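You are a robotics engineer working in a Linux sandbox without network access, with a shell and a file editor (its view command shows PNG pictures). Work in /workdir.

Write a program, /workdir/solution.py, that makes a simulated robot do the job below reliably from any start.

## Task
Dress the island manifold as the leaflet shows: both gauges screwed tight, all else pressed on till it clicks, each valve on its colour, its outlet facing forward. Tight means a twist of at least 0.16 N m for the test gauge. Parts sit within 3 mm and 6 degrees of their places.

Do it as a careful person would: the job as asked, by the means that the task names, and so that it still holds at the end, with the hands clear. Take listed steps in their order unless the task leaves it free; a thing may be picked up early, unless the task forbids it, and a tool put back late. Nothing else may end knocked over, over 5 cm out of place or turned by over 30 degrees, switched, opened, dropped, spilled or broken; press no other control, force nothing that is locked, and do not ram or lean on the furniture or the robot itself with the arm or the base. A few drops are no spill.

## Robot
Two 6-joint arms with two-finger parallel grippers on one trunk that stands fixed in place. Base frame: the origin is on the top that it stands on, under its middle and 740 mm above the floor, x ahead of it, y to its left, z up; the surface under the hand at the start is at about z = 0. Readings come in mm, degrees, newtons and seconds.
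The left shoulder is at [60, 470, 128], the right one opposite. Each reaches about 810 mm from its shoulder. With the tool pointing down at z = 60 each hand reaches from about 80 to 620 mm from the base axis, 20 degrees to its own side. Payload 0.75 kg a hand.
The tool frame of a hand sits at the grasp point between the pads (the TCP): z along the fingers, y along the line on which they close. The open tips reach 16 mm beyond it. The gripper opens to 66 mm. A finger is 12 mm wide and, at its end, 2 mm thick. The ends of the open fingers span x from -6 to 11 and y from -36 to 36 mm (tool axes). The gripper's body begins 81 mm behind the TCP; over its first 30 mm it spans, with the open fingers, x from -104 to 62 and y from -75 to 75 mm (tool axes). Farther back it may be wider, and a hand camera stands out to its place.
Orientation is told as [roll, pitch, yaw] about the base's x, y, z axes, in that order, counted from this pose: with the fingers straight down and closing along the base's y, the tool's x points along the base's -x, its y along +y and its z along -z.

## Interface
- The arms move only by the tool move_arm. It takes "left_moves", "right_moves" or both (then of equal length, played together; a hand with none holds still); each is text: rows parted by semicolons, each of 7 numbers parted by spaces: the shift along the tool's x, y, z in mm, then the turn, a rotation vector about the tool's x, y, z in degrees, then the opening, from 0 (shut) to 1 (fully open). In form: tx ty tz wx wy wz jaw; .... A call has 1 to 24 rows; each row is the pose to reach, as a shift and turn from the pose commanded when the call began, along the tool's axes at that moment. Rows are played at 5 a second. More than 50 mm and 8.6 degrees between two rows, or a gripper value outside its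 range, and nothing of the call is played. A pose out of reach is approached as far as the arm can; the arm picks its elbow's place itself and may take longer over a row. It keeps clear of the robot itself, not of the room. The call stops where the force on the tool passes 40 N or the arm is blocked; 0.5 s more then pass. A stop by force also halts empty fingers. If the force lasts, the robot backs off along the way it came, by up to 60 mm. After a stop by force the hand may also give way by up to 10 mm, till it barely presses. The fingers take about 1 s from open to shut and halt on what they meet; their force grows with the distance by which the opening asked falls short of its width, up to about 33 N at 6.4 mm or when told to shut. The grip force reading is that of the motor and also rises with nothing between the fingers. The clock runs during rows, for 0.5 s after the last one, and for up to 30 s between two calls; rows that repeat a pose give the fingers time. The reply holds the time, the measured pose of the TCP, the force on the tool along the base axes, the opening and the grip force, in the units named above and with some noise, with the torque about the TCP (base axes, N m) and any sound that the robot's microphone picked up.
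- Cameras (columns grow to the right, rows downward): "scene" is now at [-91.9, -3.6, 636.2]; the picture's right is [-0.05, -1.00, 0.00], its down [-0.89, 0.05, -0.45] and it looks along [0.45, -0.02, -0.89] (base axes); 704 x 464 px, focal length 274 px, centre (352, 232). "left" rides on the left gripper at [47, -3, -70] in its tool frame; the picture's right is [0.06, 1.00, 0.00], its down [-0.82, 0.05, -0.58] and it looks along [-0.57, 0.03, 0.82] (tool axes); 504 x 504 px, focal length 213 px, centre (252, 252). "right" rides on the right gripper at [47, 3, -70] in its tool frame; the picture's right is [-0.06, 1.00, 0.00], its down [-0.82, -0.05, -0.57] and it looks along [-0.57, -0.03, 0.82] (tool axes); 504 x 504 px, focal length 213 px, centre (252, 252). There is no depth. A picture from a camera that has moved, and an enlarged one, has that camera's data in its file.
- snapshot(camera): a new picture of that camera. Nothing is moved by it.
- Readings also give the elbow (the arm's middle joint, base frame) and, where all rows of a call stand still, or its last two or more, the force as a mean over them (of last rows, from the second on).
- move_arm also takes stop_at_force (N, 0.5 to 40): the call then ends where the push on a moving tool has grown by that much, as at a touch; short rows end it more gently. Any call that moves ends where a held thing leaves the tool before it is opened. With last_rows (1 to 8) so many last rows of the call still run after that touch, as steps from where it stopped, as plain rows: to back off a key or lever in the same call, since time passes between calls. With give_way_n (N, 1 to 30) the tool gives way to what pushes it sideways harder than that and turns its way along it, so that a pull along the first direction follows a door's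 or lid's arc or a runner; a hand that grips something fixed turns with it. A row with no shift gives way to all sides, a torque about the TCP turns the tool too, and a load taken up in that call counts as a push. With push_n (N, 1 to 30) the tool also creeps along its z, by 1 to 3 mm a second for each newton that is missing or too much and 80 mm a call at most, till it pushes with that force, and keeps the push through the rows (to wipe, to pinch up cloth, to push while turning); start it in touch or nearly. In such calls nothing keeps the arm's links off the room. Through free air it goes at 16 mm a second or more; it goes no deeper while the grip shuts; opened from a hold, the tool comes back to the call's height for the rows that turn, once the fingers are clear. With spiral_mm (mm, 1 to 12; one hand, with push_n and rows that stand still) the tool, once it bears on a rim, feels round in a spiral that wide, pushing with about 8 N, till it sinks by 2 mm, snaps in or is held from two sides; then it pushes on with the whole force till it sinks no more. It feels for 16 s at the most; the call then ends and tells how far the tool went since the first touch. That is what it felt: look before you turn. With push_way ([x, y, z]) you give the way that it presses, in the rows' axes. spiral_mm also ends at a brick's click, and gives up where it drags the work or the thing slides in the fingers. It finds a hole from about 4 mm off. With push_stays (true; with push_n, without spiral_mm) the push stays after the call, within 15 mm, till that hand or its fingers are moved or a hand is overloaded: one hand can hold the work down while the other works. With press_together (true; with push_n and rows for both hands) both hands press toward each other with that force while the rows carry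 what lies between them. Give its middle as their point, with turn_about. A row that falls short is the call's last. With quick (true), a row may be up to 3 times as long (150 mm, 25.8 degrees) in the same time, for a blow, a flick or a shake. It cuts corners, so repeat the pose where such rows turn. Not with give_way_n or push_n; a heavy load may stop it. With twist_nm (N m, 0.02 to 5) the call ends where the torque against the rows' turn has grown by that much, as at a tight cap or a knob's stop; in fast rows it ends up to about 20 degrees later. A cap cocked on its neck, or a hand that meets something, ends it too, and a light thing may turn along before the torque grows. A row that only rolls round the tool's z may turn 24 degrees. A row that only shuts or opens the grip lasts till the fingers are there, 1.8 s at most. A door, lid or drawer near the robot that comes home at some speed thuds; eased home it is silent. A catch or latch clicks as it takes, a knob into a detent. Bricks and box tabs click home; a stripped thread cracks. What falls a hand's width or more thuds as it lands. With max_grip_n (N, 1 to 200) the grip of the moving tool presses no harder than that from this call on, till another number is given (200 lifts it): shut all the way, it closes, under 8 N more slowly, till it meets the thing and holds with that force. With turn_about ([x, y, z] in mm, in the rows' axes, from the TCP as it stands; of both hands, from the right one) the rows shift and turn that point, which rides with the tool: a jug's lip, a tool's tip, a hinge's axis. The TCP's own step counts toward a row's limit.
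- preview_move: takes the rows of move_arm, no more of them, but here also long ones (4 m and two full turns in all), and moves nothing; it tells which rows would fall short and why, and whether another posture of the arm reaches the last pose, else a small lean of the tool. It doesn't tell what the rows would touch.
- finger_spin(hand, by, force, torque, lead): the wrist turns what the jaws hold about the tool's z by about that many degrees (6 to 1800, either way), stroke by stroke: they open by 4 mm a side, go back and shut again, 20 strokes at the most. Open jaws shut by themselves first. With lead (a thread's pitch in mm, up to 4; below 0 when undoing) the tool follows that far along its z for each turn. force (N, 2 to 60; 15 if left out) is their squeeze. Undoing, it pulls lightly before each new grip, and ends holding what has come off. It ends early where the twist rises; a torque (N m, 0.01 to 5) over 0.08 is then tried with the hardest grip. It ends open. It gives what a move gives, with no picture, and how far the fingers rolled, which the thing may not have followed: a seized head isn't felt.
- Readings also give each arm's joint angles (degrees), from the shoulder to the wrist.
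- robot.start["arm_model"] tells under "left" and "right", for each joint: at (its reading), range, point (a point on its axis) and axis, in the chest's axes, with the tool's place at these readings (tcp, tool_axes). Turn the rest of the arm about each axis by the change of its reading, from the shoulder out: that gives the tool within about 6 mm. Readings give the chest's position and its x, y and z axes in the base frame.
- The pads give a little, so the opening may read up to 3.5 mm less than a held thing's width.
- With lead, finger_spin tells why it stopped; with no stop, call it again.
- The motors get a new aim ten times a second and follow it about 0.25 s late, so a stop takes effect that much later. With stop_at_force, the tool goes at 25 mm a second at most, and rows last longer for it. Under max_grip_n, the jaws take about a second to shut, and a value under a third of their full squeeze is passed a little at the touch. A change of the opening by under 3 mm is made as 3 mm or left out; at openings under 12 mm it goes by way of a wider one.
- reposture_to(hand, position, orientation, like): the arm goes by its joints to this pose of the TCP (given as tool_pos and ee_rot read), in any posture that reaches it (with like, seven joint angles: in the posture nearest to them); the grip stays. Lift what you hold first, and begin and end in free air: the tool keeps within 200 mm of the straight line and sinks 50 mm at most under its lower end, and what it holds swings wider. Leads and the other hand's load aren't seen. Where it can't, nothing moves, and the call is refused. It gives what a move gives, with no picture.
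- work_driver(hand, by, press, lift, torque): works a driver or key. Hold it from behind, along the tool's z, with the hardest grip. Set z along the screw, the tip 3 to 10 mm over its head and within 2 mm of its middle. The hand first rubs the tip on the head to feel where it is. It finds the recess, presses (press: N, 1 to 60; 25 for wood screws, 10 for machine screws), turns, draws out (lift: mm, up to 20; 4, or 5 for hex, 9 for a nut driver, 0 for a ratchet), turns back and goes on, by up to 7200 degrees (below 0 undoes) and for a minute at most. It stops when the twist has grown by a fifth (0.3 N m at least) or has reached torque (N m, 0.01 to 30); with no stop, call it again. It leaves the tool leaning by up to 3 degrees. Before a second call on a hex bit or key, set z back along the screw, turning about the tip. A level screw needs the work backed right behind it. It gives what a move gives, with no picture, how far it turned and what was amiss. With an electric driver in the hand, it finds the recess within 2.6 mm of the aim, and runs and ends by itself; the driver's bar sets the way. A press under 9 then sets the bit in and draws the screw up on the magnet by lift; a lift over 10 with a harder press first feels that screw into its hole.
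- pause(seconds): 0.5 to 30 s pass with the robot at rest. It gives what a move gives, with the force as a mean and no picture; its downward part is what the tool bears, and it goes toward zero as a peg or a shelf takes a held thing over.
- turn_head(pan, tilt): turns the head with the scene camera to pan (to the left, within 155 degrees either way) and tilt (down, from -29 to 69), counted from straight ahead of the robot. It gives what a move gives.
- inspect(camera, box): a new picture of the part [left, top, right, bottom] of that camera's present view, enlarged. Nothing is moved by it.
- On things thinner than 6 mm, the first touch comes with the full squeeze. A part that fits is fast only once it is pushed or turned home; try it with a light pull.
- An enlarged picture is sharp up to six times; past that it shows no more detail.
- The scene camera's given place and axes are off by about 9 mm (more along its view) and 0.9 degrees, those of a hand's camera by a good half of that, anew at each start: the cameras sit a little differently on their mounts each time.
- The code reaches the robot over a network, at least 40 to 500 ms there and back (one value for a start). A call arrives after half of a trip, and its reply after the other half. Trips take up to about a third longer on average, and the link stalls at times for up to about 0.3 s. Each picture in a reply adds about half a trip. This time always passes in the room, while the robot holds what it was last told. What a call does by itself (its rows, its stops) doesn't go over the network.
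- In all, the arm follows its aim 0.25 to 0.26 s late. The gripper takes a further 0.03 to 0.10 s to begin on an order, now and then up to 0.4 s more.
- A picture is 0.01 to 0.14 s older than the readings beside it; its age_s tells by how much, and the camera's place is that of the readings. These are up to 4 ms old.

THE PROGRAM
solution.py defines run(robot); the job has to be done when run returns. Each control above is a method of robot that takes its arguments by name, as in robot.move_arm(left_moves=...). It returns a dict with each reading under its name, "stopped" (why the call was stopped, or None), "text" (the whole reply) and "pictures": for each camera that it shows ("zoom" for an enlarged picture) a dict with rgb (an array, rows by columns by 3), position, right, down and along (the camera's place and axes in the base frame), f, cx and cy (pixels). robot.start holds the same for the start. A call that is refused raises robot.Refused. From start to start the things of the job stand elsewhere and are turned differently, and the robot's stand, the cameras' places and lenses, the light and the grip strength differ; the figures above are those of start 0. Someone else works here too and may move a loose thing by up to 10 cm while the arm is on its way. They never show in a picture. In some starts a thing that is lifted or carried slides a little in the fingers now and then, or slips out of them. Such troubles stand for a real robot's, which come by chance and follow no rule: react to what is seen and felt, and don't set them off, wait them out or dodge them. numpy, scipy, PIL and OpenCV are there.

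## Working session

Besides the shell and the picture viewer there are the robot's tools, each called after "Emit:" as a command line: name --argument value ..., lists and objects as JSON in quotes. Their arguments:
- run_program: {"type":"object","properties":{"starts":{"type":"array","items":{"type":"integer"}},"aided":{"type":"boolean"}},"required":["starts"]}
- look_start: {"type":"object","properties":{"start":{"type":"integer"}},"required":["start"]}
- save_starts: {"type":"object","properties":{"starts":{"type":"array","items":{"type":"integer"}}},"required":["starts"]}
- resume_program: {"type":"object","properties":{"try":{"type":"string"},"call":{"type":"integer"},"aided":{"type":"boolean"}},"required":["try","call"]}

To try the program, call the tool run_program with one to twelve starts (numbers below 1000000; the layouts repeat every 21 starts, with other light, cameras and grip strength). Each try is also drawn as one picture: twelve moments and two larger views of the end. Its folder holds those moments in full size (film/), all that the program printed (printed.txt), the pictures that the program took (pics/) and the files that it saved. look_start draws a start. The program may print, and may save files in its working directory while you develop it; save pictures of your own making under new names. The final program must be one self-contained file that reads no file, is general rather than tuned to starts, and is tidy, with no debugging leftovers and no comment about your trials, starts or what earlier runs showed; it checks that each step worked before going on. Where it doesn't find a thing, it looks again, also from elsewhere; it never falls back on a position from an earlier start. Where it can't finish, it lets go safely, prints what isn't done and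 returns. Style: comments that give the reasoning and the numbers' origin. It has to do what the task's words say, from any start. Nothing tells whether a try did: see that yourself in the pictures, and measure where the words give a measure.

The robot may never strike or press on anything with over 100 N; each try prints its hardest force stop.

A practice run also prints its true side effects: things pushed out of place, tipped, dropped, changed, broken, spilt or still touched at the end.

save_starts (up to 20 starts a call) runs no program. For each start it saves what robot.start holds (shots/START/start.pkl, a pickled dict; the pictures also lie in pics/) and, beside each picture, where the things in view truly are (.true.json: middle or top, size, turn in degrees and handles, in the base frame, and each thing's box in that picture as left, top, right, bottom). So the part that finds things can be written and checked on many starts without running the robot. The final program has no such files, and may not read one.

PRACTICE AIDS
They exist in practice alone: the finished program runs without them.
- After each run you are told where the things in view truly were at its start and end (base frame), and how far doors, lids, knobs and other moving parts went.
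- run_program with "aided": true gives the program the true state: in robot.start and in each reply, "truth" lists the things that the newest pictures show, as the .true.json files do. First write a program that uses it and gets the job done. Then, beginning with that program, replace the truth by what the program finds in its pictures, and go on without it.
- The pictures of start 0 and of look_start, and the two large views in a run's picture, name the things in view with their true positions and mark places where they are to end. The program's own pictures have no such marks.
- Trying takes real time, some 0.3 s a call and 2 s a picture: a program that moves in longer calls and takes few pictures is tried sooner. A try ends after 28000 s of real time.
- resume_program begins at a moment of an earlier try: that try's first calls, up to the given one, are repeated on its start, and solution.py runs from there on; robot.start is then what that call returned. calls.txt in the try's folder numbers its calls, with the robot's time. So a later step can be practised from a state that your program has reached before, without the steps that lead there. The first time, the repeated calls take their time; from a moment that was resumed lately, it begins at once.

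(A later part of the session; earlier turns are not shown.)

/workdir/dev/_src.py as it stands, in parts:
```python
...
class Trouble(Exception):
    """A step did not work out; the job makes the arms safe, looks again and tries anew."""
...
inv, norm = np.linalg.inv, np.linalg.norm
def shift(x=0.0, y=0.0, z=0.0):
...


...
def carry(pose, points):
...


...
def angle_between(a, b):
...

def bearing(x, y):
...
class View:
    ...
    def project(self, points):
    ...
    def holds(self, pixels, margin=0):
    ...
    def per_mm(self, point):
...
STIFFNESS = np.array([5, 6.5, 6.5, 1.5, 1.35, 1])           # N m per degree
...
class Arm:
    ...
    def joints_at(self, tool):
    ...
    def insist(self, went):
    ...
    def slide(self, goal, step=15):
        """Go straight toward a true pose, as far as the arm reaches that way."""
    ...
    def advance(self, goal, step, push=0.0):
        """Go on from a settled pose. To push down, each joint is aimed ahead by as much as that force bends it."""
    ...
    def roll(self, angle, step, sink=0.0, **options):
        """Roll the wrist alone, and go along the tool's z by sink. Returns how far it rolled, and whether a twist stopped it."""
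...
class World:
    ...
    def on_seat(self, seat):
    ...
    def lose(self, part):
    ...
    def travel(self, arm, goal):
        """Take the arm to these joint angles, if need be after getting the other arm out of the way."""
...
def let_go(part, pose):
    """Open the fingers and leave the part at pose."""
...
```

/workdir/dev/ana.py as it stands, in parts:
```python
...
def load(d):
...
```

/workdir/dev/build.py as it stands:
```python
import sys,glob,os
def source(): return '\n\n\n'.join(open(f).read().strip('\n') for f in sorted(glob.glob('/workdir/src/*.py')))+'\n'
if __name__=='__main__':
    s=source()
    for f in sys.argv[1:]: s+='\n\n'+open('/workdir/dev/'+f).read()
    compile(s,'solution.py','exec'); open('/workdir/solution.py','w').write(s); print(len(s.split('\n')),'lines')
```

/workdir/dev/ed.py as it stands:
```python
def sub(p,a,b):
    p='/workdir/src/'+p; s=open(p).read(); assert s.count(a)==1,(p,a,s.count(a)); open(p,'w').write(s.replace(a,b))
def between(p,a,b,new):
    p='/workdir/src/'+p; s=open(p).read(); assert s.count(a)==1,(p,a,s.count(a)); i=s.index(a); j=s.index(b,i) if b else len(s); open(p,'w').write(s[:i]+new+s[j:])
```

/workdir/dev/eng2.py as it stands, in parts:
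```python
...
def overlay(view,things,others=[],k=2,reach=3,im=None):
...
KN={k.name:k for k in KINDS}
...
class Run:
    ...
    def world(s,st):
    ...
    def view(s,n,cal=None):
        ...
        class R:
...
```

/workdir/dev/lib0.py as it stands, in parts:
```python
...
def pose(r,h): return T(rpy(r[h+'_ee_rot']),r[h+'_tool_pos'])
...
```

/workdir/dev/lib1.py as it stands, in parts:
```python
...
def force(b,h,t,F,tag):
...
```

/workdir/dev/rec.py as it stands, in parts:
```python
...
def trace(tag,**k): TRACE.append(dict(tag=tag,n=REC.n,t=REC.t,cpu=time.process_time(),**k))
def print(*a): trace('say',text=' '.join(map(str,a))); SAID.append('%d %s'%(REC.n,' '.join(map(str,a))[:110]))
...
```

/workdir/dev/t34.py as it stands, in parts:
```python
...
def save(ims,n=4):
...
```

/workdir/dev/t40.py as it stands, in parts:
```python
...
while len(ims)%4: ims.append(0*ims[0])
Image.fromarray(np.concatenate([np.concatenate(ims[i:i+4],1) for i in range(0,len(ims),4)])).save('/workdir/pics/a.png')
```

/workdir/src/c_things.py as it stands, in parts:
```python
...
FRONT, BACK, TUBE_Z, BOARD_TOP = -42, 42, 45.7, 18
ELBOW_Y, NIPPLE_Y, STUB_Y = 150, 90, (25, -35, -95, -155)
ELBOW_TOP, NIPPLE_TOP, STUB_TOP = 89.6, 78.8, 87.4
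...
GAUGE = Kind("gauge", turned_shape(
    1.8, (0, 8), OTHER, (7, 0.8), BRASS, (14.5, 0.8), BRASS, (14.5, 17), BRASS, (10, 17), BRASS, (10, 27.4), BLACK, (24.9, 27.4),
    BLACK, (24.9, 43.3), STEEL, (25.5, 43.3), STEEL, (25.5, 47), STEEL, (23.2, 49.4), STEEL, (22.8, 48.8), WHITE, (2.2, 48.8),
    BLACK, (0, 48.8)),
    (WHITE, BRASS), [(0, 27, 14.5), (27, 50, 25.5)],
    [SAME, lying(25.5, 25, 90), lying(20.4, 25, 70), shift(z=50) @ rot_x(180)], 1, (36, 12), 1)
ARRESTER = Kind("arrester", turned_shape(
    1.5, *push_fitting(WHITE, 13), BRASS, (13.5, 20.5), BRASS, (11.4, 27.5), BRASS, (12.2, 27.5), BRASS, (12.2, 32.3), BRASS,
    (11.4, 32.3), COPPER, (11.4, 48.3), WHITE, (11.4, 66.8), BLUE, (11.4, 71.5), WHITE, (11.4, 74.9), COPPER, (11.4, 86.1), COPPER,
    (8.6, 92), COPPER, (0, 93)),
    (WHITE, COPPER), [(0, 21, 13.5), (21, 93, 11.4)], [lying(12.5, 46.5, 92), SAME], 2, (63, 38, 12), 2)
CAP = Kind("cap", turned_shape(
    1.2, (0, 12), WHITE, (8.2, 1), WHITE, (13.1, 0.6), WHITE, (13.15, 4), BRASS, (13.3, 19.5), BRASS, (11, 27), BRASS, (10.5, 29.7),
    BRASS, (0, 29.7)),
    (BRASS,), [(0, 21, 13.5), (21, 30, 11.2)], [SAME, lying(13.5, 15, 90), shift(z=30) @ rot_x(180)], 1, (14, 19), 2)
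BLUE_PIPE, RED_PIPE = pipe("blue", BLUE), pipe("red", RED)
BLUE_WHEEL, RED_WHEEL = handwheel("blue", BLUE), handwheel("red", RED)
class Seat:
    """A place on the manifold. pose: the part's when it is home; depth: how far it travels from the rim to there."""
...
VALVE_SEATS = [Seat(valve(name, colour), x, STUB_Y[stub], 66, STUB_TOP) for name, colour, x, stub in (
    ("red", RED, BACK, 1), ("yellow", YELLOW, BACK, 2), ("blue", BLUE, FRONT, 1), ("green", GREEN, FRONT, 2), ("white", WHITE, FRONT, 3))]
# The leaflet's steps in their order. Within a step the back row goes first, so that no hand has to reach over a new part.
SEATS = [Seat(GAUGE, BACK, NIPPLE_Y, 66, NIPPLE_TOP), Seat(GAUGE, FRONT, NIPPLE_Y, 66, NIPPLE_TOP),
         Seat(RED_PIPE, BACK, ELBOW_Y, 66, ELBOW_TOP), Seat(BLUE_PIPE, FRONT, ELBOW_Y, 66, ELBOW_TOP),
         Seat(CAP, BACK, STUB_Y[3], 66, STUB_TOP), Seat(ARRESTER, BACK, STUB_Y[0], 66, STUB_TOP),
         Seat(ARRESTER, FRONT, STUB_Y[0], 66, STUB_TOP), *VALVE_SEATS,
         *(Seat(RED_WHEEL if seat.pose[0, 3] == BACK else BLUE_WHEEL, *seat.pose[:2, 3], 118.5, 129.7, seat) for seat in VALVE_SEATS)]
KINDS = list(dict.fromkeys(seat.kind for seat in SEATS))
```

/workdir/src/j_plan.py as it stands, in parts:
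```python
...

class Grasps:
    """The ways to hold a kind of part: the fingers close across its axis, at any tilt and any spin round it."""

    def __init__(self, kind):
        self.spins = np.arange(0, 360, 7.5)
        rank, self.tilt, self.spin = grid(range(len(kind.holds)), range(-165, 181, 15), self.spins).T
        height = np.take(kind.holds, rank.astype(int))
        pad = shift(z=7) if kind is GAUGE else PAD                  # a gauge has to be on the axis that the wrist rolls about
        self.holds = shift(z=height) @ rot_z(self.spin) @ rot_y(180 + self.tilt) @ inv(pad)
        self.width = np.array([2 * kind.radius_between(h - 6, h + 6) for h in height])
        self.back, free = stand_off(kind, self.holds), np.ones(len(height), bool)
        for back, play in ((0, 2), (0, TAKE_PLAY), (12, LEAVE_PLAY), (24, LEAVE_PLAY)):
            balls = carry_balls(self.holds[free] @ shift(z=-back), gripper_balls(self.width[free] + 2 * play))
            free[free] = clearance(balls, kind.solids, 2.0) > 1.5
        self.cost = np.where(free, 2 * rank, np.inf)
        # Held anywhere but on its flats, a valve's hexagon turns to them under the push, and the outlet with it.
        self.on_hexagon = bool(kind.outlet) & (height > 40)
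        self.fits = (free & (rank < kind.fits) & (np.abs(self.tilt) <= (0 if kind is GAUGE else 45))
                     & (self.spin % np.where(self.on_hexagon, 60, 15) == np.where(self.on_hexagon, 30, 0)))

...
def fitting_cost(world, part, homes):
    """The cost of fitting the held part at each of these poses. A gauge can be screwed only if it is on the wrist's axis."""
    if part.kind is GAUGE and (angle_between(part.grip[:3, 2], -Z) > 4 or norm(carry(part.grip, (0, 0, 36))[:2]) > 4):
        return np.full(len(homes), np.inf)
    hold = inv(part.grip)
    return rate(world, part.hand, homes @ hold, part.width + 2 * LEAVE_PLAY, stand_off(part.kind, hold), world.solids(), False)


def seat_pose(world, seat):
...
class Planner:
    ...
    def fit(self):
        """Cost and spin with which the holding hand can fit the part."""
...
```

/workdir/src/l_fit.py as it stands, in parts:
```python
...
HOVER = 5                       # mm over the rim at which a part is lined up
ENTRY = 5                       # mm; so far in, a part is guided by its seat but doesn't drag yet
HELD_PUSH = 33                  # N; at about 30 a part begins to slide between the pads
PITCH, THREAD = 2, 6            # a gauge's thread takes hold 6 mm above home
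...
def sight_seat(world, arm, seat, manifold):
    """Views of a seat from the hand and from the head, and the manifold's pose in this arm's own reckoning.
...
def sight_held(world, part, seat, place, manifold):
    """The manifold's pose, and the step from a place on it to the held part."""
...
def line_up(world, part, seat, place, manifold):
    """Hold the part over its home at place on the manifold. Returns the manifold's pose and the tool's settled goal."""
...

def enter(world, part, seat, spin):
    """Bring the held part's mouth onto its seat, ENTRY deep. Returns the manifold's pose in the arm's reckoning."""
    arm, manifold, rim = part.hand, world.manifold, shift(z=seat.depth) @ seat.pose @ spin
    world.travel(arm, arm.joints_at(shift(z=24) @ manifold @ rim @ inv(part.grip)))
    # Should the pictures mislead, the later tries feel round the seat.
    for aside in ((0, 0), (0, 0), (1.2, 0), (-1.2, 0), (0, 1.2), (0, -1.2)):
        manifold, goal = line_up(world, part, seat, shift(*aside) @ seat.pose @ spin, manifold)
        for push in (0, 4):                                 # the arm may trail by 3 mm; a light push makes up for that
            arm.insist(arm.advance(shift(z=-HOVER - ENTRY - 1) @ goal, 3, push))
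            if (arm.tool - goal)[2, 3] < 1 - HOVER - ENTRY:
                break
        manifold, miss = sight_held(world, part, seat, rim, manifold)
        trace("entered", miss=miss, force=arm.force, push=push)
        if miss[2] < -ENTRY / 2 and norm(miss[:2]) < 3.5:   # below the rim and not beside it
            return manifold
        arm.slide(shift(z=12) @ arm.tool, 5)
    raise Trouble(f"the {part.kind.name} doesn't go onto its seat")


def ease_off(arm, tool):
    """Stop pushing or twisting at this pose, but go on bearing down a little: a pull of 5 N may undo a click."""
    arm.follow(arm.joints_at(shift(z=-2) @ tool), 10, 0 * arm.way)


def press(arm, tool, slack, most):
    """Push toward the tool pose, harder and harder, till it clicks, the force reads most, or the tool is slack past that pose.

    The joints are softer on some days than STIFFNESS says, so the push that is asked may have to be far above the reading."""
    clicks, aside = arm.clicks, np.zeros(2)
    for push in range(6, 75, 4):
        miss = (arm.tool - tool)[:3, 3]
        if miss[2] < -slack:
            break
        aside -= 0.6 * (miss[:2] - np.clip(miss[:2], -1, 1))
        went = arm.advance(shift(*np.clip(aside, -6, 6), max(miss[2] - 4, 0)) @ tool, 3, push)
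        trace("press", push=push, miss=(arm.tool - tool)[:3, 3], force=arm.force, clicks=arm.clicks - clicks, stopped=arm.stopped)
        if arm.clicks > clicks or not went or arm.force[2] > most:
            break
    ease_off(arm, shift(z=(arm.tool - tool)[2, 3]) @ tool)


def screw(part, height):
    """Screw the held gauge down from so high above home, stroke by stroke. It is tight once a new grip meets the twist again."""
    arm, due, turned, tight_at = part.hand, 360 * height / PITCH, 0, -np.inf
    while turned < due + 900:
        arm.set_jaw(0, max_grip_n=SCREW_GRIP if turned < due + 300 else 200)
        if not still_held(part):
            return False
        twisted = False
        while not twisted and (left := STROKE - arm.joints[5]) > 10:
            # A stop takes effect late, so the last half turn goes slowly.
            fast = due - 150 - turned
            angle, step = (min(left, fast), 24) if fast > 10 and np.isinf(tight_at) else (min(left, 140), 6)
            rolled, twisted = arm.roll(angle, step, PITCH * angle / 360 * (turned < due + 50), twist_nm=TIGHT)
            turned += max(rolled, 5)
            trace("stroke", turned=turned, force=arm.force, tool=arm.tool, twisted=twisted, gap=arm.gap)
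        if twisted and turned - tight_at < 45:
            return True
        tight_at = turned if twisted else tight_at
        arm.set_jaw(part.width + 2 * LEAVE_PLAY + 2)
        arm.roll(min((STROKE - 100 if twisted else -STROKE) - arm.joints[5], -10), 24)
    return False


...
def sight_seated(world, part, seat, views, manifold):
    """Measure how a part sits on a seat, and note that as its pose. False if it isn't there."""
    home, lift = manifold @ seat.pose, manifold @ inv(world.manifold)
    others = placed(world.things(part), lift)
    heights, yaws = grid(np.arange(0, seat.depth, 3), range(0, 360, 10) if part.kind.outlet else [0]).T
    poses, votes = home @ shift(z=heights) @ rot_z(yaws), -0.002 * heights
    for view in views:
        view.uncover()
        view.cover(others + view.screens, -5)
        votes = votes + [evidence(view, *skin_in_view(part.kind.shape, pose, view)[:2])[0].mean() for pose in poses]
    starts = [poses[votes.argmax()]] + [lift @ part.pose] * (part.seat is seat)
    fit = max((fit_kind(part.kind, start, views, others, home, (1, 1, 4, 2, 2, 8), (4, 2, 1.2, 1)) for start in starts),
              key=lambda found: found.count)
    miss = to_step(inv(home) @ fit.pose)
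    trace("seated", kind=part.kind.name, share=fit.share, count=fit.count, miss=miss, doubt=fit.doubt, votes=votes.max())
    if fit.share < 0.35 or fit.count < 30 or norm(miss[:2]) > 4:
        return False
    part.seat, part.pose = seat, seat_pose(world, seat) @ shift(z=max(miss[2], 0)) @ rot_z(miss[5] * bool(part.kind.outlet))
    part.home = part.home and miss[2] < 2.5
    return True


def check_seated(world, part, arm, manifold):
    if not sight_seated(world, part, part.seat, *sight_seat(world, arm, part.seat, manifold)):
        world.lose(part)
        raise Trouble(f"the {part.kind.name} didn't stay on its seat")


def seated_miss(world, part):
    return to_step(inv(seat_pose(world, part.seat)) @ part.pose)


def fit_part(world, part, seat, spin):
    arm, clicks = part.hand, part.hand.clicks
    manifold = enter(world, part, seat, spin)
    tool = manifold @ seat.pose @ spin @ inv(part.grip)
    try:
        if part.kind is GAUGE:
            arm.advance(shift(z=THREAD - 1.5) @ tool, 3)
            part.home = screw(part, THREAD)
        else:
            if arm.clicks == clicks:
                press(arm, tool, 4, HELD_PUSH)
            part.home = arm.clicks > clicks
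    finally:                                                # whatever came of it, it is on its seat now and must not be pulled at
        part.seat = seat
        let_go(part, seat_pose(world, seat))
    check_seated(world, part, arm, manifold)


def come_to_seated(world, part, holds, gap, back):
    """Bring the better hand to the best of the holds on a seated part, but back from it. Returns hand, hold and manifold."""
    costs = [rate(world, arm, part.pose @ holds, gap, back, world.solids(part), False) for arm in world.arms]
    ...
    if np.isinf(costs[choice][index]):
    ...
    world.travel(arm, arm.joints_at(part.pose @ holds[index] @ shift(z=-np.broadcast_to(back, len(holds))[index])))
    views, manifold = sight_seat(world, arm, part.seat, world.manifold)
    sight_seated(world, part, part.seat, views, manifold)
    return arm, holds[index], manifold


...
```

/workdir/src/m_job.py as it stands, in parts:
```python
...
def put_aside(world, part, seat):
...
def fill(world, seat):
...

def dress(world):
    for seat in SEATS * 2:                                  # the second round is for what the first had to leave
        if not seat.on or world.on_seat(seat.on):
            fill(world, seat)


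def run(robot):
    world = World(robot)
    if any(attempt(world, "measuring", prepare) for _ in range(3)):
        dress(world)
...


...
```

```bash
cd /workdir/dev; export OMP_NUM_THREADS=1 OPENBLAS_NUM_THREADS=1; cat > t44.py <<'E'
from eng2 import *
import ana
rows=collections.defaultdict(list)
for d in sorted(glob.glob('/workdir/runs/02[68]_*')):
    r=d.split('/')[-1]; L,T=ana.load(r); cur=None
    for t in T:
        if t['tag']=='seated':
            st=L[t['n']-1]['stack']; how=[x for x in st if x in('come_to_seated','search_seat','check_seated')][-1]
            rows[how,t['kind'].split()[-1]].append((t['share'],t['count'],t['votes']))
            if t['share']<.5 or t['votes']<.5 or t['count']<50 or how=='come_to_seated':
                if how!='search_seat' or t['share']>.25: print(r,t['n'],how,t['kind'],'%.2f %d %.2f'%(t['share'],t['count'],t['votes']),t['miss'].round(1))
for k,v in rows.items(): print(k,len(v),np.percentile(v,[0,10,50],axis=0).T.round(2).tolist())
E
python3 t44.py
```

```text
026_start16 217 check_seated gauge 0.50 215 1.63 [-1.6 -0.3 -1.8 -0.4  2.2  0. ]
026_start16 520 come_to_seated red valve 0.81 240 1.34 [-0.4  0.3 -0.1  1.2 -0.2 -6.3]
026_start16 533 come_to_seated red valve 0.78 244 1.34 [-0.3  0.2 -0.1  0.5  0.1 -6.1]
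026_start16 547 come_to_seated red valve 0.79 246 1.33 [-0.4  0.2 -0.2  0.6  0.4 -6.2]
026_start16 803 come_to_seated white valve 0.79 259 1.17 [-0.6  0.5 -1.1  0.5  0.8  4.7]
026_start16 817 come_to_seated white valve 0.74 245 1.18 [-0.3  0.3 -0.4  0.7  1.2  5.1]
026_start16 831 come_to_seated white valve 0.76 247 1.14 [-0.1  0.2 -0.1  0.7  1.2  5.1]
026_start3 614 come_to_seated yellow valve 0.67 207 1.23 [-1.1  0.3 -1.1 -1.2  1.6  4.9]
026_start3 627 come_to_seated yellow valve 0.73 231 1.15 [-1.   0.3 -1.1 -0.5  1.2  5. ]
026_start3 640 come_to_seated yellow valve 0.73 233 1.23 [-1.   0.4 -1.1  0.   0.9  5.6]
026_start6 610 come_to_seated yellow valve 0.71 231 1.24 [-0.2  0.3  3.2  1.   2.2 -0.3]
028_start21 1252 come_to_seated gauge 0.64 260 1.54 [ 0.5  0.2  5.5  0.1 -0.3  0. ]
028_start21 1273 come_to_seated gauge 0.64 265 1.55 [ 0.4  0.1  5.2 -0.  -0.2  0. ]
028_start21 1295 come_to_seated gauge 0.65 270 1.54 [ 0.5  0.2  5.   0.  -0.3  0. ]
028_start30 435 check_seated cap 0.96 49 0.90 [ 0.5 -0.   5.6  0.2  0.7  0. ]
028_start30 439 come_to_seated cap 0.92 152 1.73 [-0.2  0.5  3.2 -0.8 -0.3 -0. ]
028_start31 563 check_seated blue valve 0.74 107 0.49 [ 0.5 -0.7 -0.5  0.1 -0.5  1.3]
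028_start32 1476 search_seat green valve 0.37 52 -0.25 [  1.1   0.   -2.3  -0.7   0.5 -14.9]
028_start32 1479 come_to_seated green valve 0.11 32 -1.05 [  0.   -0.2  -3.9  -0.2   0.1 -13.3]
028_start32 1487 check_seated green valve 0.15 38 -0.93 [  0.6  -0.2  -3.   -0.8   0.1 -14.1]
028_start32 3571 search_seat green valve 0.51 50 -0.18 [ 0.8  0.3 -1.4 -0.7  2.4 90.2]
028_start32 3574 come_to_seated green valve 0.16 46 -0.82 [ 0.4 -0.3 -3.4 -2.1  2.4 91.1]
028_start32 3583 check_seated green valve 0.18 55 -0.76 [ 0.3  0.  -3.5 -1.   2.7 92.3]
028_start33 874 come_to_seated yellow valve 0.76 239 1.13 [ 0.3  0.4  2.   1.9  1.7 -0.5]
028_start33 1582 come_to_seated gauge 0.61 242 1.62 [ 0.5  0.2  5.7 -0.1 -0.1  0. ]
028_start33 1602 come_to_seated gauge 0.59 234 1.59 [ 0.5  0.1  5.4 -0.1 -0.2  0. ]
028_start33 1622 come_to_seated gauge 0.62 250 1.59 [ 0.5  0.2  5.2 -0.1 -0.1 -0. ]
028_start34 595 come_to_seated yellow valve 0.81 254 1.43 [ -0.3   0.1  -0.7  -0.6   0.6 157.7]
028_start34 735 come_to_seated green valve 0.80 240 1.26 [-0.3  0.3 -0.9  0.3  0.3  5.6]
028_start34 807 come_to_seated white valve 0.80 260 1.26 [  -0.8    0.3   -1.1   -1.8    1.6 -174.9]
028_start34 822 come_to_seated white valve 0.76 213 1.12 [ 0.1 -0.  -0.5  0.3  0.2 -9.6]
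028_start35 648 come_to_seated cap 0.88 154 1.74 [-0.   0.2  4.9 -0.5 -0.6  0. ]
028_start36 343 check_seated cap 0.04 4 -0.82 [ 0.5  1.2  0.2 -0.2  0.1 -0. ]
('check_seated', 'gauge') 33 [[0.5, 0.57, 0.65], [215.0, 252.6, 291.0], [1.57, 1.62, 1.8]]
('check_seated', 'pipe') 30 [[0.78, 0.81, 0.86], [127.0, 130.7, 141.0], [1.19, 1.23, 1.37]]
('check_seated', 'cap') 17 [[0.04, 0.77, 0.89], [4.0, 95.8, 147.0], [-0.82, 1.3, 1.72]]
('check_seated', 'arrester') 30 [[0.75, 0.8, 0.87], [96.0, 152.3, 289.0], [0.54, 0.67, 1.2]]
('check_seated', 'valve') 91 [[0.15, 0.7, 0.76], [38.0, 135.0, 220.0], [-0.93, 0.87, 1.13]]
('come_to_seated', 'valve') 17 [[0.11, 0.47, 0.76], [32.0, 142.6, 240.0], [-1.05, 0.35, 1.23]]
('check_seated', 'handwheel') 74 [[0.76, 0.84, 0.96], [95.0, 113.2, 209.0], [0.86, 1.01, 1.61]]
('search_seat', 'gauge') 68 [[0.01, 0.02, 0.04], [3.0, 8.0, 11.0], [-1.58, -1.54, -0.91]]
('come_to_seated', 'gauge') 6 [[0.59, 0.6, 0.63], [234.0, 238.0, 255.0], [1.54, 1.54, 1.57]]
('search_seat', 'arrester') 2 [[0.01, 0.02, 0.07], [3.0, 3.9, 7.5], [-1.18, -1.09, -0.74]]
('come_to_seated', 'cap') 2 [[0.88, 0.88, 0.9], [152.0, 152.2, 153.0], [1.73, 1.73, 1.73]]
('search_seat', 'valve') 13 [[0.04, 0.06, 0.11], [3.0, 4.6, 13.0], [-0.52, -0.39, -0.28]]
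('search_seat', 'cap') 13 [[0.0, 0.0, 0.05], [0.0, 0.0, 4.0], [-1.61, -1.6, -1.55]]
```

```bash
cd /workdir/dev; export OMP_NUM_THREADS=1 OPENBLAS_NUM_THREADS=1; python3 ana.py 028_start34 | sed -n '20,45p'; python3 ana.py 028_start34 535 612 | grep -v "^[0-9]* \(settle\|other\|sight\|press\)" | cut -c1-220;
```

```text
385  733 take arrester [518, -274, 12] ('right', 26) | calls 12 pics 3 sim 24 cpu 1
397  757 fit_part arrester [517, -273, 12]  | calls 28 pics 8 sim 50 cpu 7
425  807 take arrester [503, 300, 12] ('left', 32) | calls 14 pics 3 sim 28 cpu 1
439  835 fit_part arrester [502, 301, 12]  | calls 27 pics 8 sim 49 cpu 8
466  884 take red valve [595, 310, 12] ('left', 62) | calls 12 pics 3 sim 22 cpu 2
478  906 hand_over red valve [595, 311, 12] ('right', 48) | calls 19 pics 5 sim 44 cpu 4
497  950 fit_part red valve [595, 311, 12]  | calls 27 pics 8 sim 42 cpu 7
524  992 take yellow valve [448, 144, 12] ('left', 84) | calls 12 pics 3 sim 26 cpu 1
536 1018 hand_over yellow valve [448, 145, 12] ('right', 50) | calls 28 pics 5 sim 61 cpu 5
564 1079 fit_part yellow valve [448, 145, 12]  | calls 28 pics 8 sim 47 cpu 7
592 1126 turn_seated yellow valve [365, -88, 99]  | calls 16 pics 4 sim 34 cpu 4
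608 1160 take blue valve [151, 263, 12] ('left', 53) | calls 9 pics 3 sim 17 cpu 1
617 1177 hand_over blue valve [150, 264, 12] ('right', 50) | calls 19 pics 5 sim 36 cpu 1
636 1213 fit_part blue valve [150, 264, 12]  | calls 30 pics 8 sim 53 cpu 8
666 1266 take green valve [145, 83, 12] ('left', 49) | calls 12 pics 3 sim 25 cpu 2
678 1291 hand_over green valve [144, 84, 12] ('right', 44) | calls 22 pics 5 sim 42 cpu 1
700 1333 fit_part green valve [144, 84, 12]  | calls 31 pics 10 sim 54 cpu 8
731 1387 turn_seated green valve [281, -88, 98]  | calls 15 pics 4 sim 26 cpu 4
746 1413 take white valve [225, 530, 12] ('left', 53) | calls 10 pics 3 sim 20 cpu 1
756 1433 hand_over white valve [224, 532, 12] ('right', 44) | calls 20 pics 5 sim 46 cpu 2
776 1479 fit_part white valve [224, 532, 12]  | calls 27 pics 8 sim 45 cpu 7
803 1523 turn_seated white valve [280, -148, 98]  | calls 16 pics 4 sim 29 cpu 4
819 1552 turn_seated white valve [280, -148, 98]  | calls 17 pics 4 sim 29 cpu 5
836 1581 take red handwheel [80, -188, 10] ('right', 13) | calls 12 pics 3 sim 25 cpu 1
848 1606 fit_part red handwheel [79, -186, 10]  | calls 47 pics 14 sim 79 cpu 9
895 1685 take red handwheel [443, -96, 10] ('right', 19) | calls 14 pics 3 sim 24 cpu 1
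536 held kind=yellow valve share=0.65 count=112 grip=[19.4, -0.5, 7.2] before=[19.6, -0.1, 7.0] doubt=[0.2, 0.1, 0.3, 2.4, 0.4, 0.3] tool=[440.6, 135.1, 58.8]
536 do what=hand_over kind=yellow valve place=[448.1, 145.0, 12.5]
543 held kind=yellow valve share=0.33 count=58 grip=[19.2, -0.7, 7.6] before=[19.4, -0.5, 7.2] doubt=[0.2, 0.2, 0.4, 2.8, 0.3, 0.4] tool=[220.3, 8.2, 191.2]
546 over kind=yellow valve share=0.62 count=77 miss=[-0.3, 0.0, 0.0, -0.4, -1.6, -2.9] doubt=[0.6, 0.3, 1.1, 0.5, 0.7, 1.0]
552 over kind=yellow valve share=0.65 count=84 miss=[1.8, 0.0, 0.2, -0.2, -0.2, -1.9] doubt=[0.5, 0.2, 0.8, 0.4, 0.7, 0.8]
557 over kind=yellow valve share=0.54 count=73 miss=[0.2, 0.2, -0.0, -0.1, 0.2, -1.0] doubt=[0.5, 0.2, 0.8, 0.5, 0.7, 0.9]
564 held kind=yellow valve share=0.49 count=79 grip=[13.6, 0.7, 51.6] before=[15.8, -0.3, 52.6] doubt=[0.4, 0.1, 0.8, 0.5, 0.7, 1.5] tool=[235.4, -9.5, 216.6]
564 do what=fit_part kind=yellow valve place=[448.1, 145.0, 12.5]
568 held kind=yellow valve share=0.5 count=171 grip=[15.3, 1.2, 50.4] before=[13.6, 0.7, 51.6] doubt=[0.2, 0.1, 0.3, 0.4, 0.3, 1.1] tool=[366.7, -87.0, 167.4]
568 hover miss=[1.7, -0.8, 23.4, 0.3, -1.6, -2.6]
574 held kind=yellow valve share=0.46 count=145 grip=[15.6, 1.5, 50.0] before=[15.3, 1.2, 50.4] doubt=[0.2, 0.1, 0.4, 0.4, 0.4, 1.4] tool=[366.8, -87.9, 143.6]
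574 hover miss=[0.6, 0.2, -0.4, -0.2, -0.3, 2.5]
581 held kind=yellow valve share=0.54 count=162 grip=[16.1, 0.8, 50.2] before=[15.6, 1.5, 50.0] doubt=[0.2, 0.1, 0.3, 0.3, 0.3, 0.6] tool=[366.1, -86.6, 134.5]
581 entered miss=[1.3, -0.1, -4.4, 1.3, -0.8, 23.2] force=[-1.6, -0.1, 4.0] push=0
592 seated kind=yellow valve share=0.73 count=230 miss=[0.6, -0.1, 0.9, 0.8, 0.5, 157.7] doubt=[0.5, 0.1, 0.5, 0.2, 0.3, 0.4] votes=1.61
592 do what=turn_seated kind=yellow valve place=[364.7, -88.1, 98.7]
595 seated kind=yellow valve share=0.81 count=254 miss=[-0.3, 0.1, -0.7, -0.6, 0.6, 157.7] doubt=[0.3, 0.1, 0.2, 0.2, 0.4, 0.4] votes=1.43
602 straighten lead=-157.71 left=-1.41 gap=19.8 torque=[-1.1, 0.1, 2.4]
603 straighten lead=-159.12 left=-0.01 gap=19.8 torque=[-3.5, 3.2, 2.5]
608 seated kind=yellow valve share=0.77 count=249 miss=[-0.5, 0.2, -0.8, 0.0, 0.3, 1.5] doubt=[0.3, 0.1, 0.2, 0.2, 0.2, 0.4] votes=1.19
608 do what=take kind=blue valve place=[151.1, 263.4, 12.5]
610 locate kind=blue valve ev=0.76 shows=1578.31 share=0.88 count=181 pose=[139.8, 293.8, 14.1] before=[140.6, 293.5, 14.1]
```

```bash
cd /workdir/dev; export OMP_NUM_THREADS=1 OPENBLAS_NUM_THREADS=1; cat > ov.py <<'E'
# ov.py RUN:n ... -> crops around the fitted part (locate/held/over) with wire overlay
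from eng2 import *
ims=[];C={}
for a in sys.argv[1:]:
    r,n=a.split(':'); n=int(n); R=C.get(r) or C.setdefault(r,Run(r))
    t=[t for t in R.T if t['n']==n and t['tag'] in('locate','held')][0]
    k=KN[t['kind']]; pose=t['pose'] if t['tag']=='locate' else t['tool']@t['grip']
    v=R.view(n if R.byn[n]['camera']!='scene' else n-1); P=(pose@k.middle)[:3,3]
    h=int(max(k.length*.7,40)*v.per_mm(P)); x,y=v.project(P).astype(int); K=3
    big=cv2.resize(v.rgb,None,fx=K,fy=K,interpolation=cv2.INTER_CUBIC)
    im=overlay(v,[(k.shape,pose)],[],K,3,big.copy())
    for j in (im,):
        j=np.pad(j,((h*K,h*K),(h*K,h*K),(0,0)))[y*K:(y+2*h)*K,x*K:(x+2*h)*K]; j=cv2.resize(j,(380,380),interpolation=cv2.INTER_AREA)
        cv2.putText(j,'%s %s %.2f'%(a[9:],t['tag'],t['share']),(4,16),0,.5,(0,255,255),1); ims.append(j)
while len(ims)%4: ims.append(0*ims[0])
Image.fromarray(np.concatenate([np.concatenate(ims[i:i+4],1) for i in range(0,len(ims),4)])).save('/workdir/pics/a.png')
E
python3 ana.py 028_start34 524 536 | grep locate | cut -c1-150;python3 ana.py 028_start34 746 803 | grep "locate\|held" | cut -c1-150
```

```text
526 locate kind=yellow valve ev=0.57 shows=1621.56 share=0.65 count=149 pose=[423.7, 124.2, 14.1] before=[423.1, 124.1, 14.1]
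533 locate kind=yellow valve ev=0.57 shows=1535.07 share=0.54 count=133 pose=[423.7, 124.5, 14.1] before=[423.7, 124.2, 14.1]
749 locate kind=white valve ev=0.46 shows=1643.18 share=0.62 count=161 pose=[223.3, 563.3, 14.1] before=[223.8, 562.3, 14.1]
753 locate kind=white valve ev=0.54 shows=1643.18 share=0.63 count=208 pose=[223.1, 563.6, 14.1] before=[223.3, 563.3, 14.1]
756 held kind=white valve share=0.6 count=174 grip=[-10.2, -0.5, 1.9] before=[-10.6, 0.1, 3.3] doubt=[0.1, 0.1, 0.2, 1.9, 0.4, 0.6] tool=[226.5, 554.4
760 held kind=white valve share=0.6 count=148 grip=[-10.3, -0.5, 1.9] before=[-10.2, -0.5, 1.9] doubt=[0.1, 0.2, 0.2, 2.1, 0.5, 0.6] tool=[216.9, 16.5
776 held kind=white valve share=0.52 count=74 grip=[0.7, 0.0, 52.0] before=[-0.2, -0.2, 53.3] doubt=[0.6, 0.1, 0.9, 0.3, 0.7, 1.7] tool=[240.2, -12.6,
780 held kind=white valve share=0.56 count=158 grip=[1.0, -0.2, 50.5] before=[0.7, 0.0, 52.0] doubt=[0.3, 0.1, 0.3, 0.2, 0.2, 1.1] tool=[281.7, -147.1
785 held kind=white valve share=0.53 count=150 grip=[1.2, -0.5, 50.9] before=[1.0, -0.2, 50.5] doubt=[0.3, 0.1, 0.4, 0.2, 0.2, 1.0] tool=[282.0, -148.
792 held kind=white valve share=0.57 count=153 grip=[1.3, -0.5, 50.4] before=[1.2, -0.5, 50.9] doubt=[0.3, 0.1, 0.4, 0.3, 0.2, 1.1] tool=[280.7, -147.
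```

```bash
cd /workdir/dev; export OMP_NUM_THREADS=1 OPENBLAS_NUM_THREADS=1; python3 ov.py 028_start34:526 028_start34:533 028_start34:536 028_start34:568 028_start34:749 028_start34:753 028_start34:756 028_start34:780
```

```text
(no output)
```

View /workdir/pics/a.png

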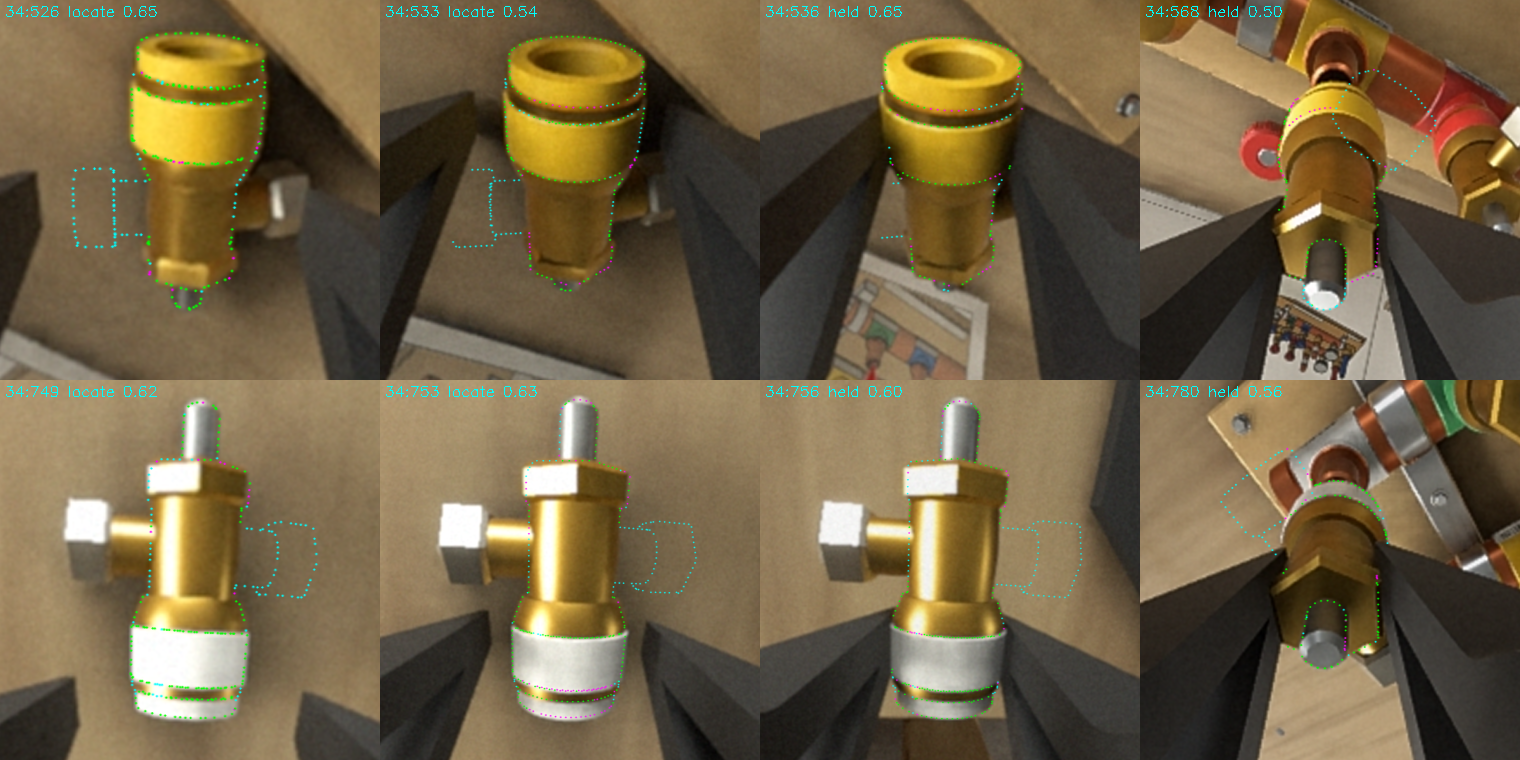

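```bash
cd /workdir/dev; cp -r ../src ../src_v2; cat > /tmp/e.py <<'E'
import sys; sys.path.insert(0,'/workdir/dev')
from ed import *
# --- things: steps, block with holes
between('c_things.py','# The leaflet\'s steps in their order.','KINDS = ','''# The leaflet's steps in their order. Within a step the back row goes first, so that no hand has to reach over a new part.
STEPS = [[Seat(GAUGE, BACK, NIPPLE_Y, 66, NIPPLE_TOP), Seat(GAUGE, FRONT, NIPPLE_Y, 66, NIPPLE_TOP)],
         [Seat(RED_PIPE, BACK, ELBOW_Y, 66, ELBOW_TOP), Seat(BLUE_PIPE, FRONT, ELBOW_Y, 66, ELBOW_TOP)],
         [Seat(CAP, BACK, STUB_Y[3], 66, STUB_TOP), *(Seat(ARRESTER, x, STUB_Y[0], 66, STUB_TOP) for x in (BACK, FRONT))],
         VALVE_SEATS,
         [Seat(RED_WHEEL if seat.pose[0, 3] == BACK else BLUE_WHEEL, *seat.pose[:2, 3], 118.5, 129.7, seat) for seat in VALVE_SEATS]]
SEATS = [seat for step in STEPS for seat in step]
''')
between('m_job.py','def dress(world):','def run(robot)','''def dress(world):
    """Step by step. What a step had to leave is tried again before the next makes it harder to get at, and once more at the end."""
    for seats in [2 * step for step in STEPS] + [SEATS]:
        for seat in seats:
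            if not seat.on or world.on_seat(seat.on):
                fill(world, seat)


''')
# --- planning: tilts
sub('j_plan.py','''class Grasps:
''','''def fitting_tilts(kind):
    """How far a part may lean in the hand that fits it, away from the hand's camera and toward it.

    A gauge is screwed by the wrist's roll. A cap that leans toward the camera hides its mouth and shows too few edges."""
    return {GAUGE: (0, 0), CAP: (45, 15)}.get(kind, (45, 45))


class Grasps:
''')
sub('j_plan.py','''        self.fits = (free & (rank < kind.fits) & (np.abs(self.tilt) <= (0 if kind is GAUGE else 45))
''','''        away, toward = fitting_tilts(kind)
        self.fits = (free & (rank < kind.fits) & (self.tilt >= -away) & (self.tilt <= toward)
''')
between('j_plan.py','''    """The cost of fitting the held part at each of these poses.''','''    hold = inv(part.grip)''','''    """The cost of fitting the held part at each of these poses. A gauge can be screwed only if it is on the wrist's axis."""
    off_axis = angle_between(part.grip[:3, 2], -Z) > 4 or norm(carry(part.grip, (0, 0, 36))[:2]) > 4
    if (part.kind is GAUGE and off_axis) or bearing(-part.grip[2, 2], part.grip[0, 2]) > fitting_tilts(part.kind)[1] + 15:
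        return np.full(len(homes), np.inf)
''')
# --- fitting
between('l_fit.py','def enter(world','def ease_off','''def enter(world, part, seat, place, manifold):
    """Lower the held part onto its seat, ENTRY deep. Returns the manifold's pose in the arm's reckoning, and whether it went on."""
    arm = part.hand
    manifold, goal = line_up(world, part, seat, place, manifold)
    for push in (0, 4):                                     # the arm may trail by 3 mm; a light push makes up for that
        arm.insist(arm.advance(shift(z=-HOVER - ENTRY - 1) @ goal, 3, push))
        if (arm.tool - goal)[2, 3] < 1 - HOVER - ENTRY:
            break
    manifold, miss = sight_held(world, part, seat, shift(z=seat.depth) @ seat.pose, manifold)
    trace("entered", miss=miss, force=arm.force, push=push)
    return manifold, miss[2] < -ENTRY / 2 and norm(miss[:2]) < 2.7          # below the rim and not beside it


''')
between('l_fit.py','def press(arm','def screw','''def press(arm, tool, slack, most, jam=np.inf):
    """Push toward the tool pose, harder and harder, till it clicks, the force reads most, or the tool is slack past that pose.

    The joints may be softer than STIFFNESS says, so the push that is asked may have to be far above the reading.
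    False if a push that overcomes the joints' friction leaves the tool more than jam short of the pose."""
    clicks, aside = arm.clicks, np.zeros(2)
    for push in range(6, 75, 4):
        miss = (arm.tool - tool)[:3, 3]
        if miss[2] < -slack:
            break
        if push > 18 and miss[2] > jam:
            return False
        aside -= 0.6 * (miss[:2] - np.clip(miss[:2], -1, 1))
        went = arm.advance(shift(*np.clip(aside, -6, 6), max(miss[2] - 4, 0)) @ tool, 3, push)
        trace("press", push=push, miss=(arm.tool - tool)[:3, 3], force=arm.force, clicks=arm.clicks - clicks, stopped=arm.stopped)
        if arm.clicks > clicks or not went or arm.force[2] > most:
            break
    ease_off(arm, shift(z=(arm.tool - tool)[2, 3]) @ tool)
    return True


''')
sub('l_fit.py','''    if fit.share < 0.35 or fit.count < 30 or norm(miss[:2]) > 4:
''','''    if votes.max() < 0.1 or fit.share < 0.35 or fit.count < 30 or norm(miss[:2]) > 4:
''')
between('l_fit.py','def check_seated','def seated_miss','''def check_seated(world, part, arm, manifold):
    """See that the part is on its seat, and how. Returns the manifold's pose in the arm's reckoning."""
    views, manifold = sight_seat(world, arm, part.seat, manifold)
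    if not sight_seated(world, part, part.seat, views, manifold):
        world.lose(part)
        raise Trouble(f"the {part.kind.name} didn't stay on its seat")
    return manifold


''')
between('l_fit.py','def fit_part','def come_to_seated','''def drive_home(world, part, seat, tool, clicks):
    """Screw or press the entered part till the tool is at that pose, and let it go. False if it jams on the rim instead."""
    arm, jams = part.hand, False
    try:
        if part.kind is GAUGE:
            arm.advance(shift(z=THREAD - 1.5) @ tool, 3)
            part.home = screw(part, THREAD)
        else:
            jams = arm.clicks == clicks and not press(arm, tool, 4, HELD_PUSH, SEAL)
            part.home = arm.clicks > clicks
    finally:                                                # whatever else came of it, it is on its seat and must not be pulled at
        if not jams:
            part.seat = seat
            let_go(part, seat_pose(world, seat))
    return not jams


def fit_part(world, part, seat, spin):
    """False if the part doesn't go on as it is held."""
    arm, clicks, manifold, home = part.hand, part.hand.clicks, world.manifold, seat.pose @ spin
    world.travel(arm, arm.joints_at(shift(z=seat.depth + 24) @ manifold @ home @ inv(part.grip)))
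    # Should the pictures mislead, the later tries feel round the seat.
    for aside in ((0, 0), (0, 0), (1.2, 0), (-1.2, 0), (0, 1.2), (0, -1.2)):
        manifold, entered = enter(world, part, seat, shift(*aside) @ home, manifold)
        if entered and drive_home(world, part, seat, manifold @ home @ inv(part.grip), clicks):
            check_seated(world, part, arm, manifold)
            return True
        arm.slide(shift(z=12) @ arm.tool, 5)
    return False


''')
sub('l_fit.py','''    views, manifold = sight_seat(world, arm, part.seat, world.manifold)
    sight_seated(world, part, part.seat, views, manifold)
    return arm, holds[index], manifold
''','''    return arm, holds[index], check_seated(world, part, arm, world.manifold)
''')
sub('l_fit.py','''HELD_PUSH = 33 ''','''SEAL = 12                       # mm; no seal drags so far above home, so what sticks there is caught on the rim
HELD_PUSH = 33 ''')
sub('m_job.py','''        fit_part(world, part, seat, spin)
    elif''','''        if not fit_part(world, part, seat, spin):
            put_aside(world, part, seat)                    # a new grip may do better
            raise Trouble(f"the {part.kind.name} doesn't go onto its seat")
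    elif''')
E
python3 /tmp/e.py; cat ../src/b_shape.py ../src/b_solid.py
```

```text
# --------------------------------------------------------------------------------------------------
# Shapes: solids of cones and prisms, each with a material, that rays can be cast on.
# --------------------------------------------------------------------------------------------------

WOOD, BOARD, BRASS, COPPER, STEEL, WHITE, BLACK, RED, BLUE, GREEN, YELLOW, OTHER = range(12)


def rectangle(x, y):
    return [(x[0], y[0]), (x[1], y[0]), (x[1], y[1]), (x[0], y[1])]


class Shape:
    def __init__(self, spacing):
        self.spacing = spacing                  # between the sample points on an edge, mm
        self.cone_rows, self.prism_rows, self.edge_rows = [], [], []

    def turned(self, frame, *profile):
        """A turned surface about the frame's z: (radius, height), material, (radius, height), ..."""
        for (r0, h0), material, (r1, h1) in zip(profile[0::2], profile[1::2], profile[2::2]):
            h1 = h1 if abs(h1 - h0) > 0.01 else h0 + 0.01           # a flat ring is a very flat cone
            self.cone_rows.append([*frame[:3, 3], *frame[:3, 2], r0, h0, r1, h1, material])
        for radius, height in profile[0::2]:
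            a = np.linspace(0, 2 * np.pi, int(6.3 * radius / self.spacing), endpoint=False)
            out = np.c_[np.cos(a), np.sin(a), 0 * a]
            self.edge_rows.append(np.c_[carry(frame, radius * out + height * Z), np.cross(Z, out) @ frame[:3, :3].T])
        return self

    def prism(self, frame, corners, low, high, material, top_corners=None):
        """A convex prism along the frame's z, tapered if top_corners differ; corners go round anticlockwise."""
        foot = carry(frame, [(*corner, low) for corner in corners])
        top = carry(frame, [(*corner, high) for corner in top_corners or corners])
        sides, rise = np.roll(foot, -1, 0) - foot, top - foot
        normals = np.r_[unit(np.cross(sides, rise)), [-frame[:3, 2], frame[:3, 2]]]
        planes = np.c_[normals, np.sum(normals * np.r_[foot, [foot[0], top[0]]], 1)]
        middle = (foot + top).mean(0) / 2
        self.prism_rows.append((np.resize(planes, (8, 4)), [*middle, norm(np.r_[foot, top] - middle, axis=1).max(), material]))
        for start, way in [*zip(foot, sides), *zip(top, np.roll(top, -1, 0) - top), *zip(foot, rise)]:
            count = int(norm(way) / self.spacing)
            share = (np.arange(count)[:, None] + 0.5) / max(count, 1)
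            self.edge_rows.append(np.c_[start + share * way, np.tile(unit(way), (count, 1))])
        return self

    def box(self, frame, x, y, z, material):
        return self.prism(frame, rectangle(x, y), *z, material)

    def hexagon(self, frame, across, low, high, material):
        """A flat faces the frame's x."""
        a = np.radians(np.arange(30, 390, 60))
        return self.prism(frame, across / 3 ** 0.5 * np.c_[np.cos(a), np.sin(a)], low, high, material)

    def done(self):
        self.cones = np.array(self.cone_rows, float).reshape(-1, 11)
        self.planes = np.array([row[0] for row in self.prism_rows]).reshape(-1, 8, 4)
        self.edges = np.concatenate(self.edge_rows)
        r0, h0, r1, h1, material = self.cones[:, 6:].T
        balls = np.c_[self.cones[:, :3] + self.cones[:, 3:6] * (h0 + h1)[:, None] / 2,
                      np.hypot(np.maximum(r0, r1), (h1 - h0) / 2), material]
        self.balls = np.r_[balls, np.array([row[1] for row in self.prism_rows]).reshape(-1, 5)]
        low, high = self.edges[:, :3].min(0), self.edges[:, :3].max(0)
        self.middle, self.radius = (low + high) / 2, norm(high - low) / 2 + 2
        return self

    def cast(self, eye, rays):
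        """Distance and material of the first hit of each unit ray; inf and WOOD for a miss."""
        depth, material = np.full(len(rays), np.inf), np.full(len(rays), WOOD)
        to_ball = self.balls[:, :3] - eye
        touch = np.sum(to_ball ** 2, 1) - self.balls[:, 3] ** 2
        ray, solid = np.nonzero(rays @ to_ball.T > np.where(touch > 0, np.sqrt(np.abs(touch)), -np.inf))
        on_cone = solid < len(self.cones)
        reach = np.empty(len(ray))
        with np.errstate(invalid="ignore", divide="ignore"):
            reach[on_cone] = cone_hits(self.cones[solid[on_cone]], eye, rays[ray[on_cone]])
            reach[~on_cone] = prism_hits(self.planes[solid[~on_cone] - len(self.cones)], eye, rays[ray[~on_cone]])
        order = np.flatnonzero(np.isfinite(reach))
        order = order[np.argsort(-reach[order])]                    # the nearest hit is written last
        depth[ray[order]], material[ray[order]] = reach[order], self.balls[solid[order], 4]
        return depth, material

    def contour(self, eye):
        """Points and directions of all lines where an edge may show: corners, rims and cones' sides."""
        cones = self.cones[np.abs(self.cones[:, 9] - self.cones[:, 7]) > self.spacing / 2]
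        origin, axis = cones[:, :3], cones[:, 3:6]
        r0, h0, r1, h1 = cones[:, 6:10].T[:, :, None]
        height = np.sum((eye - origin) * axis, 1, keepdims=True)
        radial = eye - origin - height * axis
        # A line of sight grazes the cone at this angle round its axis, counted from the eye's side.
        cos = (r0 + (r1 - r0) * (height - h0) / (h1 - h0)) / np.maximum(norm(radial, axis=1, keepdims=True), 1e-6)
        cos = np.clip(cos, -1, 1)
        count = np.ceil(np.abs(h1 - h0)[:, 0] / self.spacing).astype(int)
        index = np.repeat(np.arange(len(cones)), count)
        share = ((np.arange(len(index)) - (np.cumsum(count) - count)[index] + 0.5) / count[index])[:, None]
        rows = [self.edges]
        for side in (-1, 1):
            out = cos * unit(radial) + side * np.sqrt(1 - cos ** 2) * np.cross(axis, unit(radial))
            start, way = origin + h0 * axis + r0 * out, (h1 - h0) * axis + (r1 - r0) * out
            rows.append(np.c_[start[index] + share * way[index], unit(way)[index]])
        rows = np.concatenate(rows)
        return rows[:, :3], rows[:, 3:]


def cone_hits(cones, eye, rays):
    offset, axis = eye - cones[:, :3], cones[:, 3:6]
    r0, h0, r1, h1 = cones[:, 6:10].T
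    slope = (r1 - r0) / (h1 - h0)
    height, climb = np.sum(offset * axis, 1), np.sum(rays * axis, 1)
    radius = r0 + slope * (height - h0)
    a = 1 - climb ** 2 * (1 + slope ** 2)
    b = np.sum(offset * rays, 1) - height * climb - radius * slope * climb
    c = np.sum(offset ** 2, 1) - height ** 2 - radius ** 2
    roots = (-b + np.array([[-1], [1]]) * np.sqrt(b * b - a * c)) / a
    share = (height + roots * climb - h0) / (h1 - h0)
    return np.where((roots > 0) & (share >= 0) & (share <= 1), roots, np.inf).min(0)


def prism_hits(planes, eye, rays):
    closing = np.einsum("npk,nk->np", planes[..., :3], rays)
    reach = (planes[..., 3] - planes[..., :3] @ eye) / closing
    enter = np.where(closing < 0, reach, -np.inf).max(1)
    leave = np.where(closing >= 0, reach, np.inf).min(1)
    return np.where((enter <= leave) & (enter > 0), enter, np.inf)


def cast_all(things, eye, rays):
    """The first hit on any of the (shape, pose) pairs: distance, material and the pair's index."""
    depth, material, owner = np.full(len(rays), np.inf), np.full(len(rays), WOOD), np.full(len(rays), -1)
    for index, (shape, pose) in enumerate(things):
        to_middle = carry(pose, shape.middle) - eye
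        touch = to_middle @ to_middle - shape.radius ** 2
        near = np.flatnonzero(rays @ to_middle > (np.sqrt(touch) if touch > 0 else -np.inf))
        if len(near):
            reach, found = shape.cast(carry(inv(pose), eye), rays[near] @ pose[:3, :3])
            first = reach < depth[near]
            depth[near[first]], material[near[first]], owner[near[first]] = reach[first], found[first], index
    return depth, material, owner


# --------------------------------------------------------------------------------------------------
# Room: obstacles are plain solids, and what moves among them is a set of balls.
# --------------------------------------------------------------------------------------------------


class Solid:
    """An obstacle: a box from z = low to high whose upright edges are rounded; with no width, a cylinder."""

    def __init__(self, pose, low, high, radius=0.0, half_x=0.0, half_y=0.0):
        self.pose, self.radius = pose @ shift(z=(low + high) / 2), radius
        self.half = np.array([half_x, half_y, (high - low) / 2])
        self.bounds = np.abs(self.pose[:3, :3]) @ (self.half + (radius, radius, 0))

    def moved(self, pose):
        return Solid(pose @ self.pose, -self.half[2], self.half[2], self.radius, *self.half[:2])

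    def balls(self):
        """Small balls that line a cylinder's skin."""
        around, along = grid(range(0, 360, 45), np.linspace(-1, 1, int(self.half[2] / 10) + 2)).T
        skin = self.pose @ rot_z(around) @ shift(self.radius - 1, 0, along * (self.half[2] - 1))
        return np.c_[skin[:, :3, 3], np.full(len(skin), 1.5)]

    def distance(self, points):
        x, y, z = np.moveaxis(np.abs((points - self.pose[:3, 3]) @ self.pose[:3, :3]) - self.half, -1, 0)
        side = np.hypot(np.maximum(x, 0), np.maximum(y, 0)) + np.minimum(np.maximum(x, y), 0) - self.radius
        return np.hypot(np.maximum(side, 0), np.maximum(z, 0)) + np.minimum(np.maximum(side, z), 0)


def box_solid(pose, x, y, z):
    return Solid(pose @ shift(np.mean(x), np.mean(y)), *z, 0, np.ptp(x) / 2, np.ptp(y) / 2)


def clearance(balls, solids, enough=30.0):
    """For each set of balls (sets by balls by 4), its least distance from the solids, up to enough."""
    least = np.full(len(balls), enough)
    low, high = (balls[..., :3] - balls[..., 3:]).min(1) - enough, (balls[..., :3] + balls[..., 3:]).max(1) + enough
    for solid in solids:
        middle = solid.pose[:3, 3]
        near = np.all((low < middle + solid.bounds) & (high > middle - solid.bounds), 1)
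        if near.any():
            least[near] = np.minimum(least[near], (solid.distance(balls[near, :, :3]) - balls[near, :, 3]).min(1))
    return least
```

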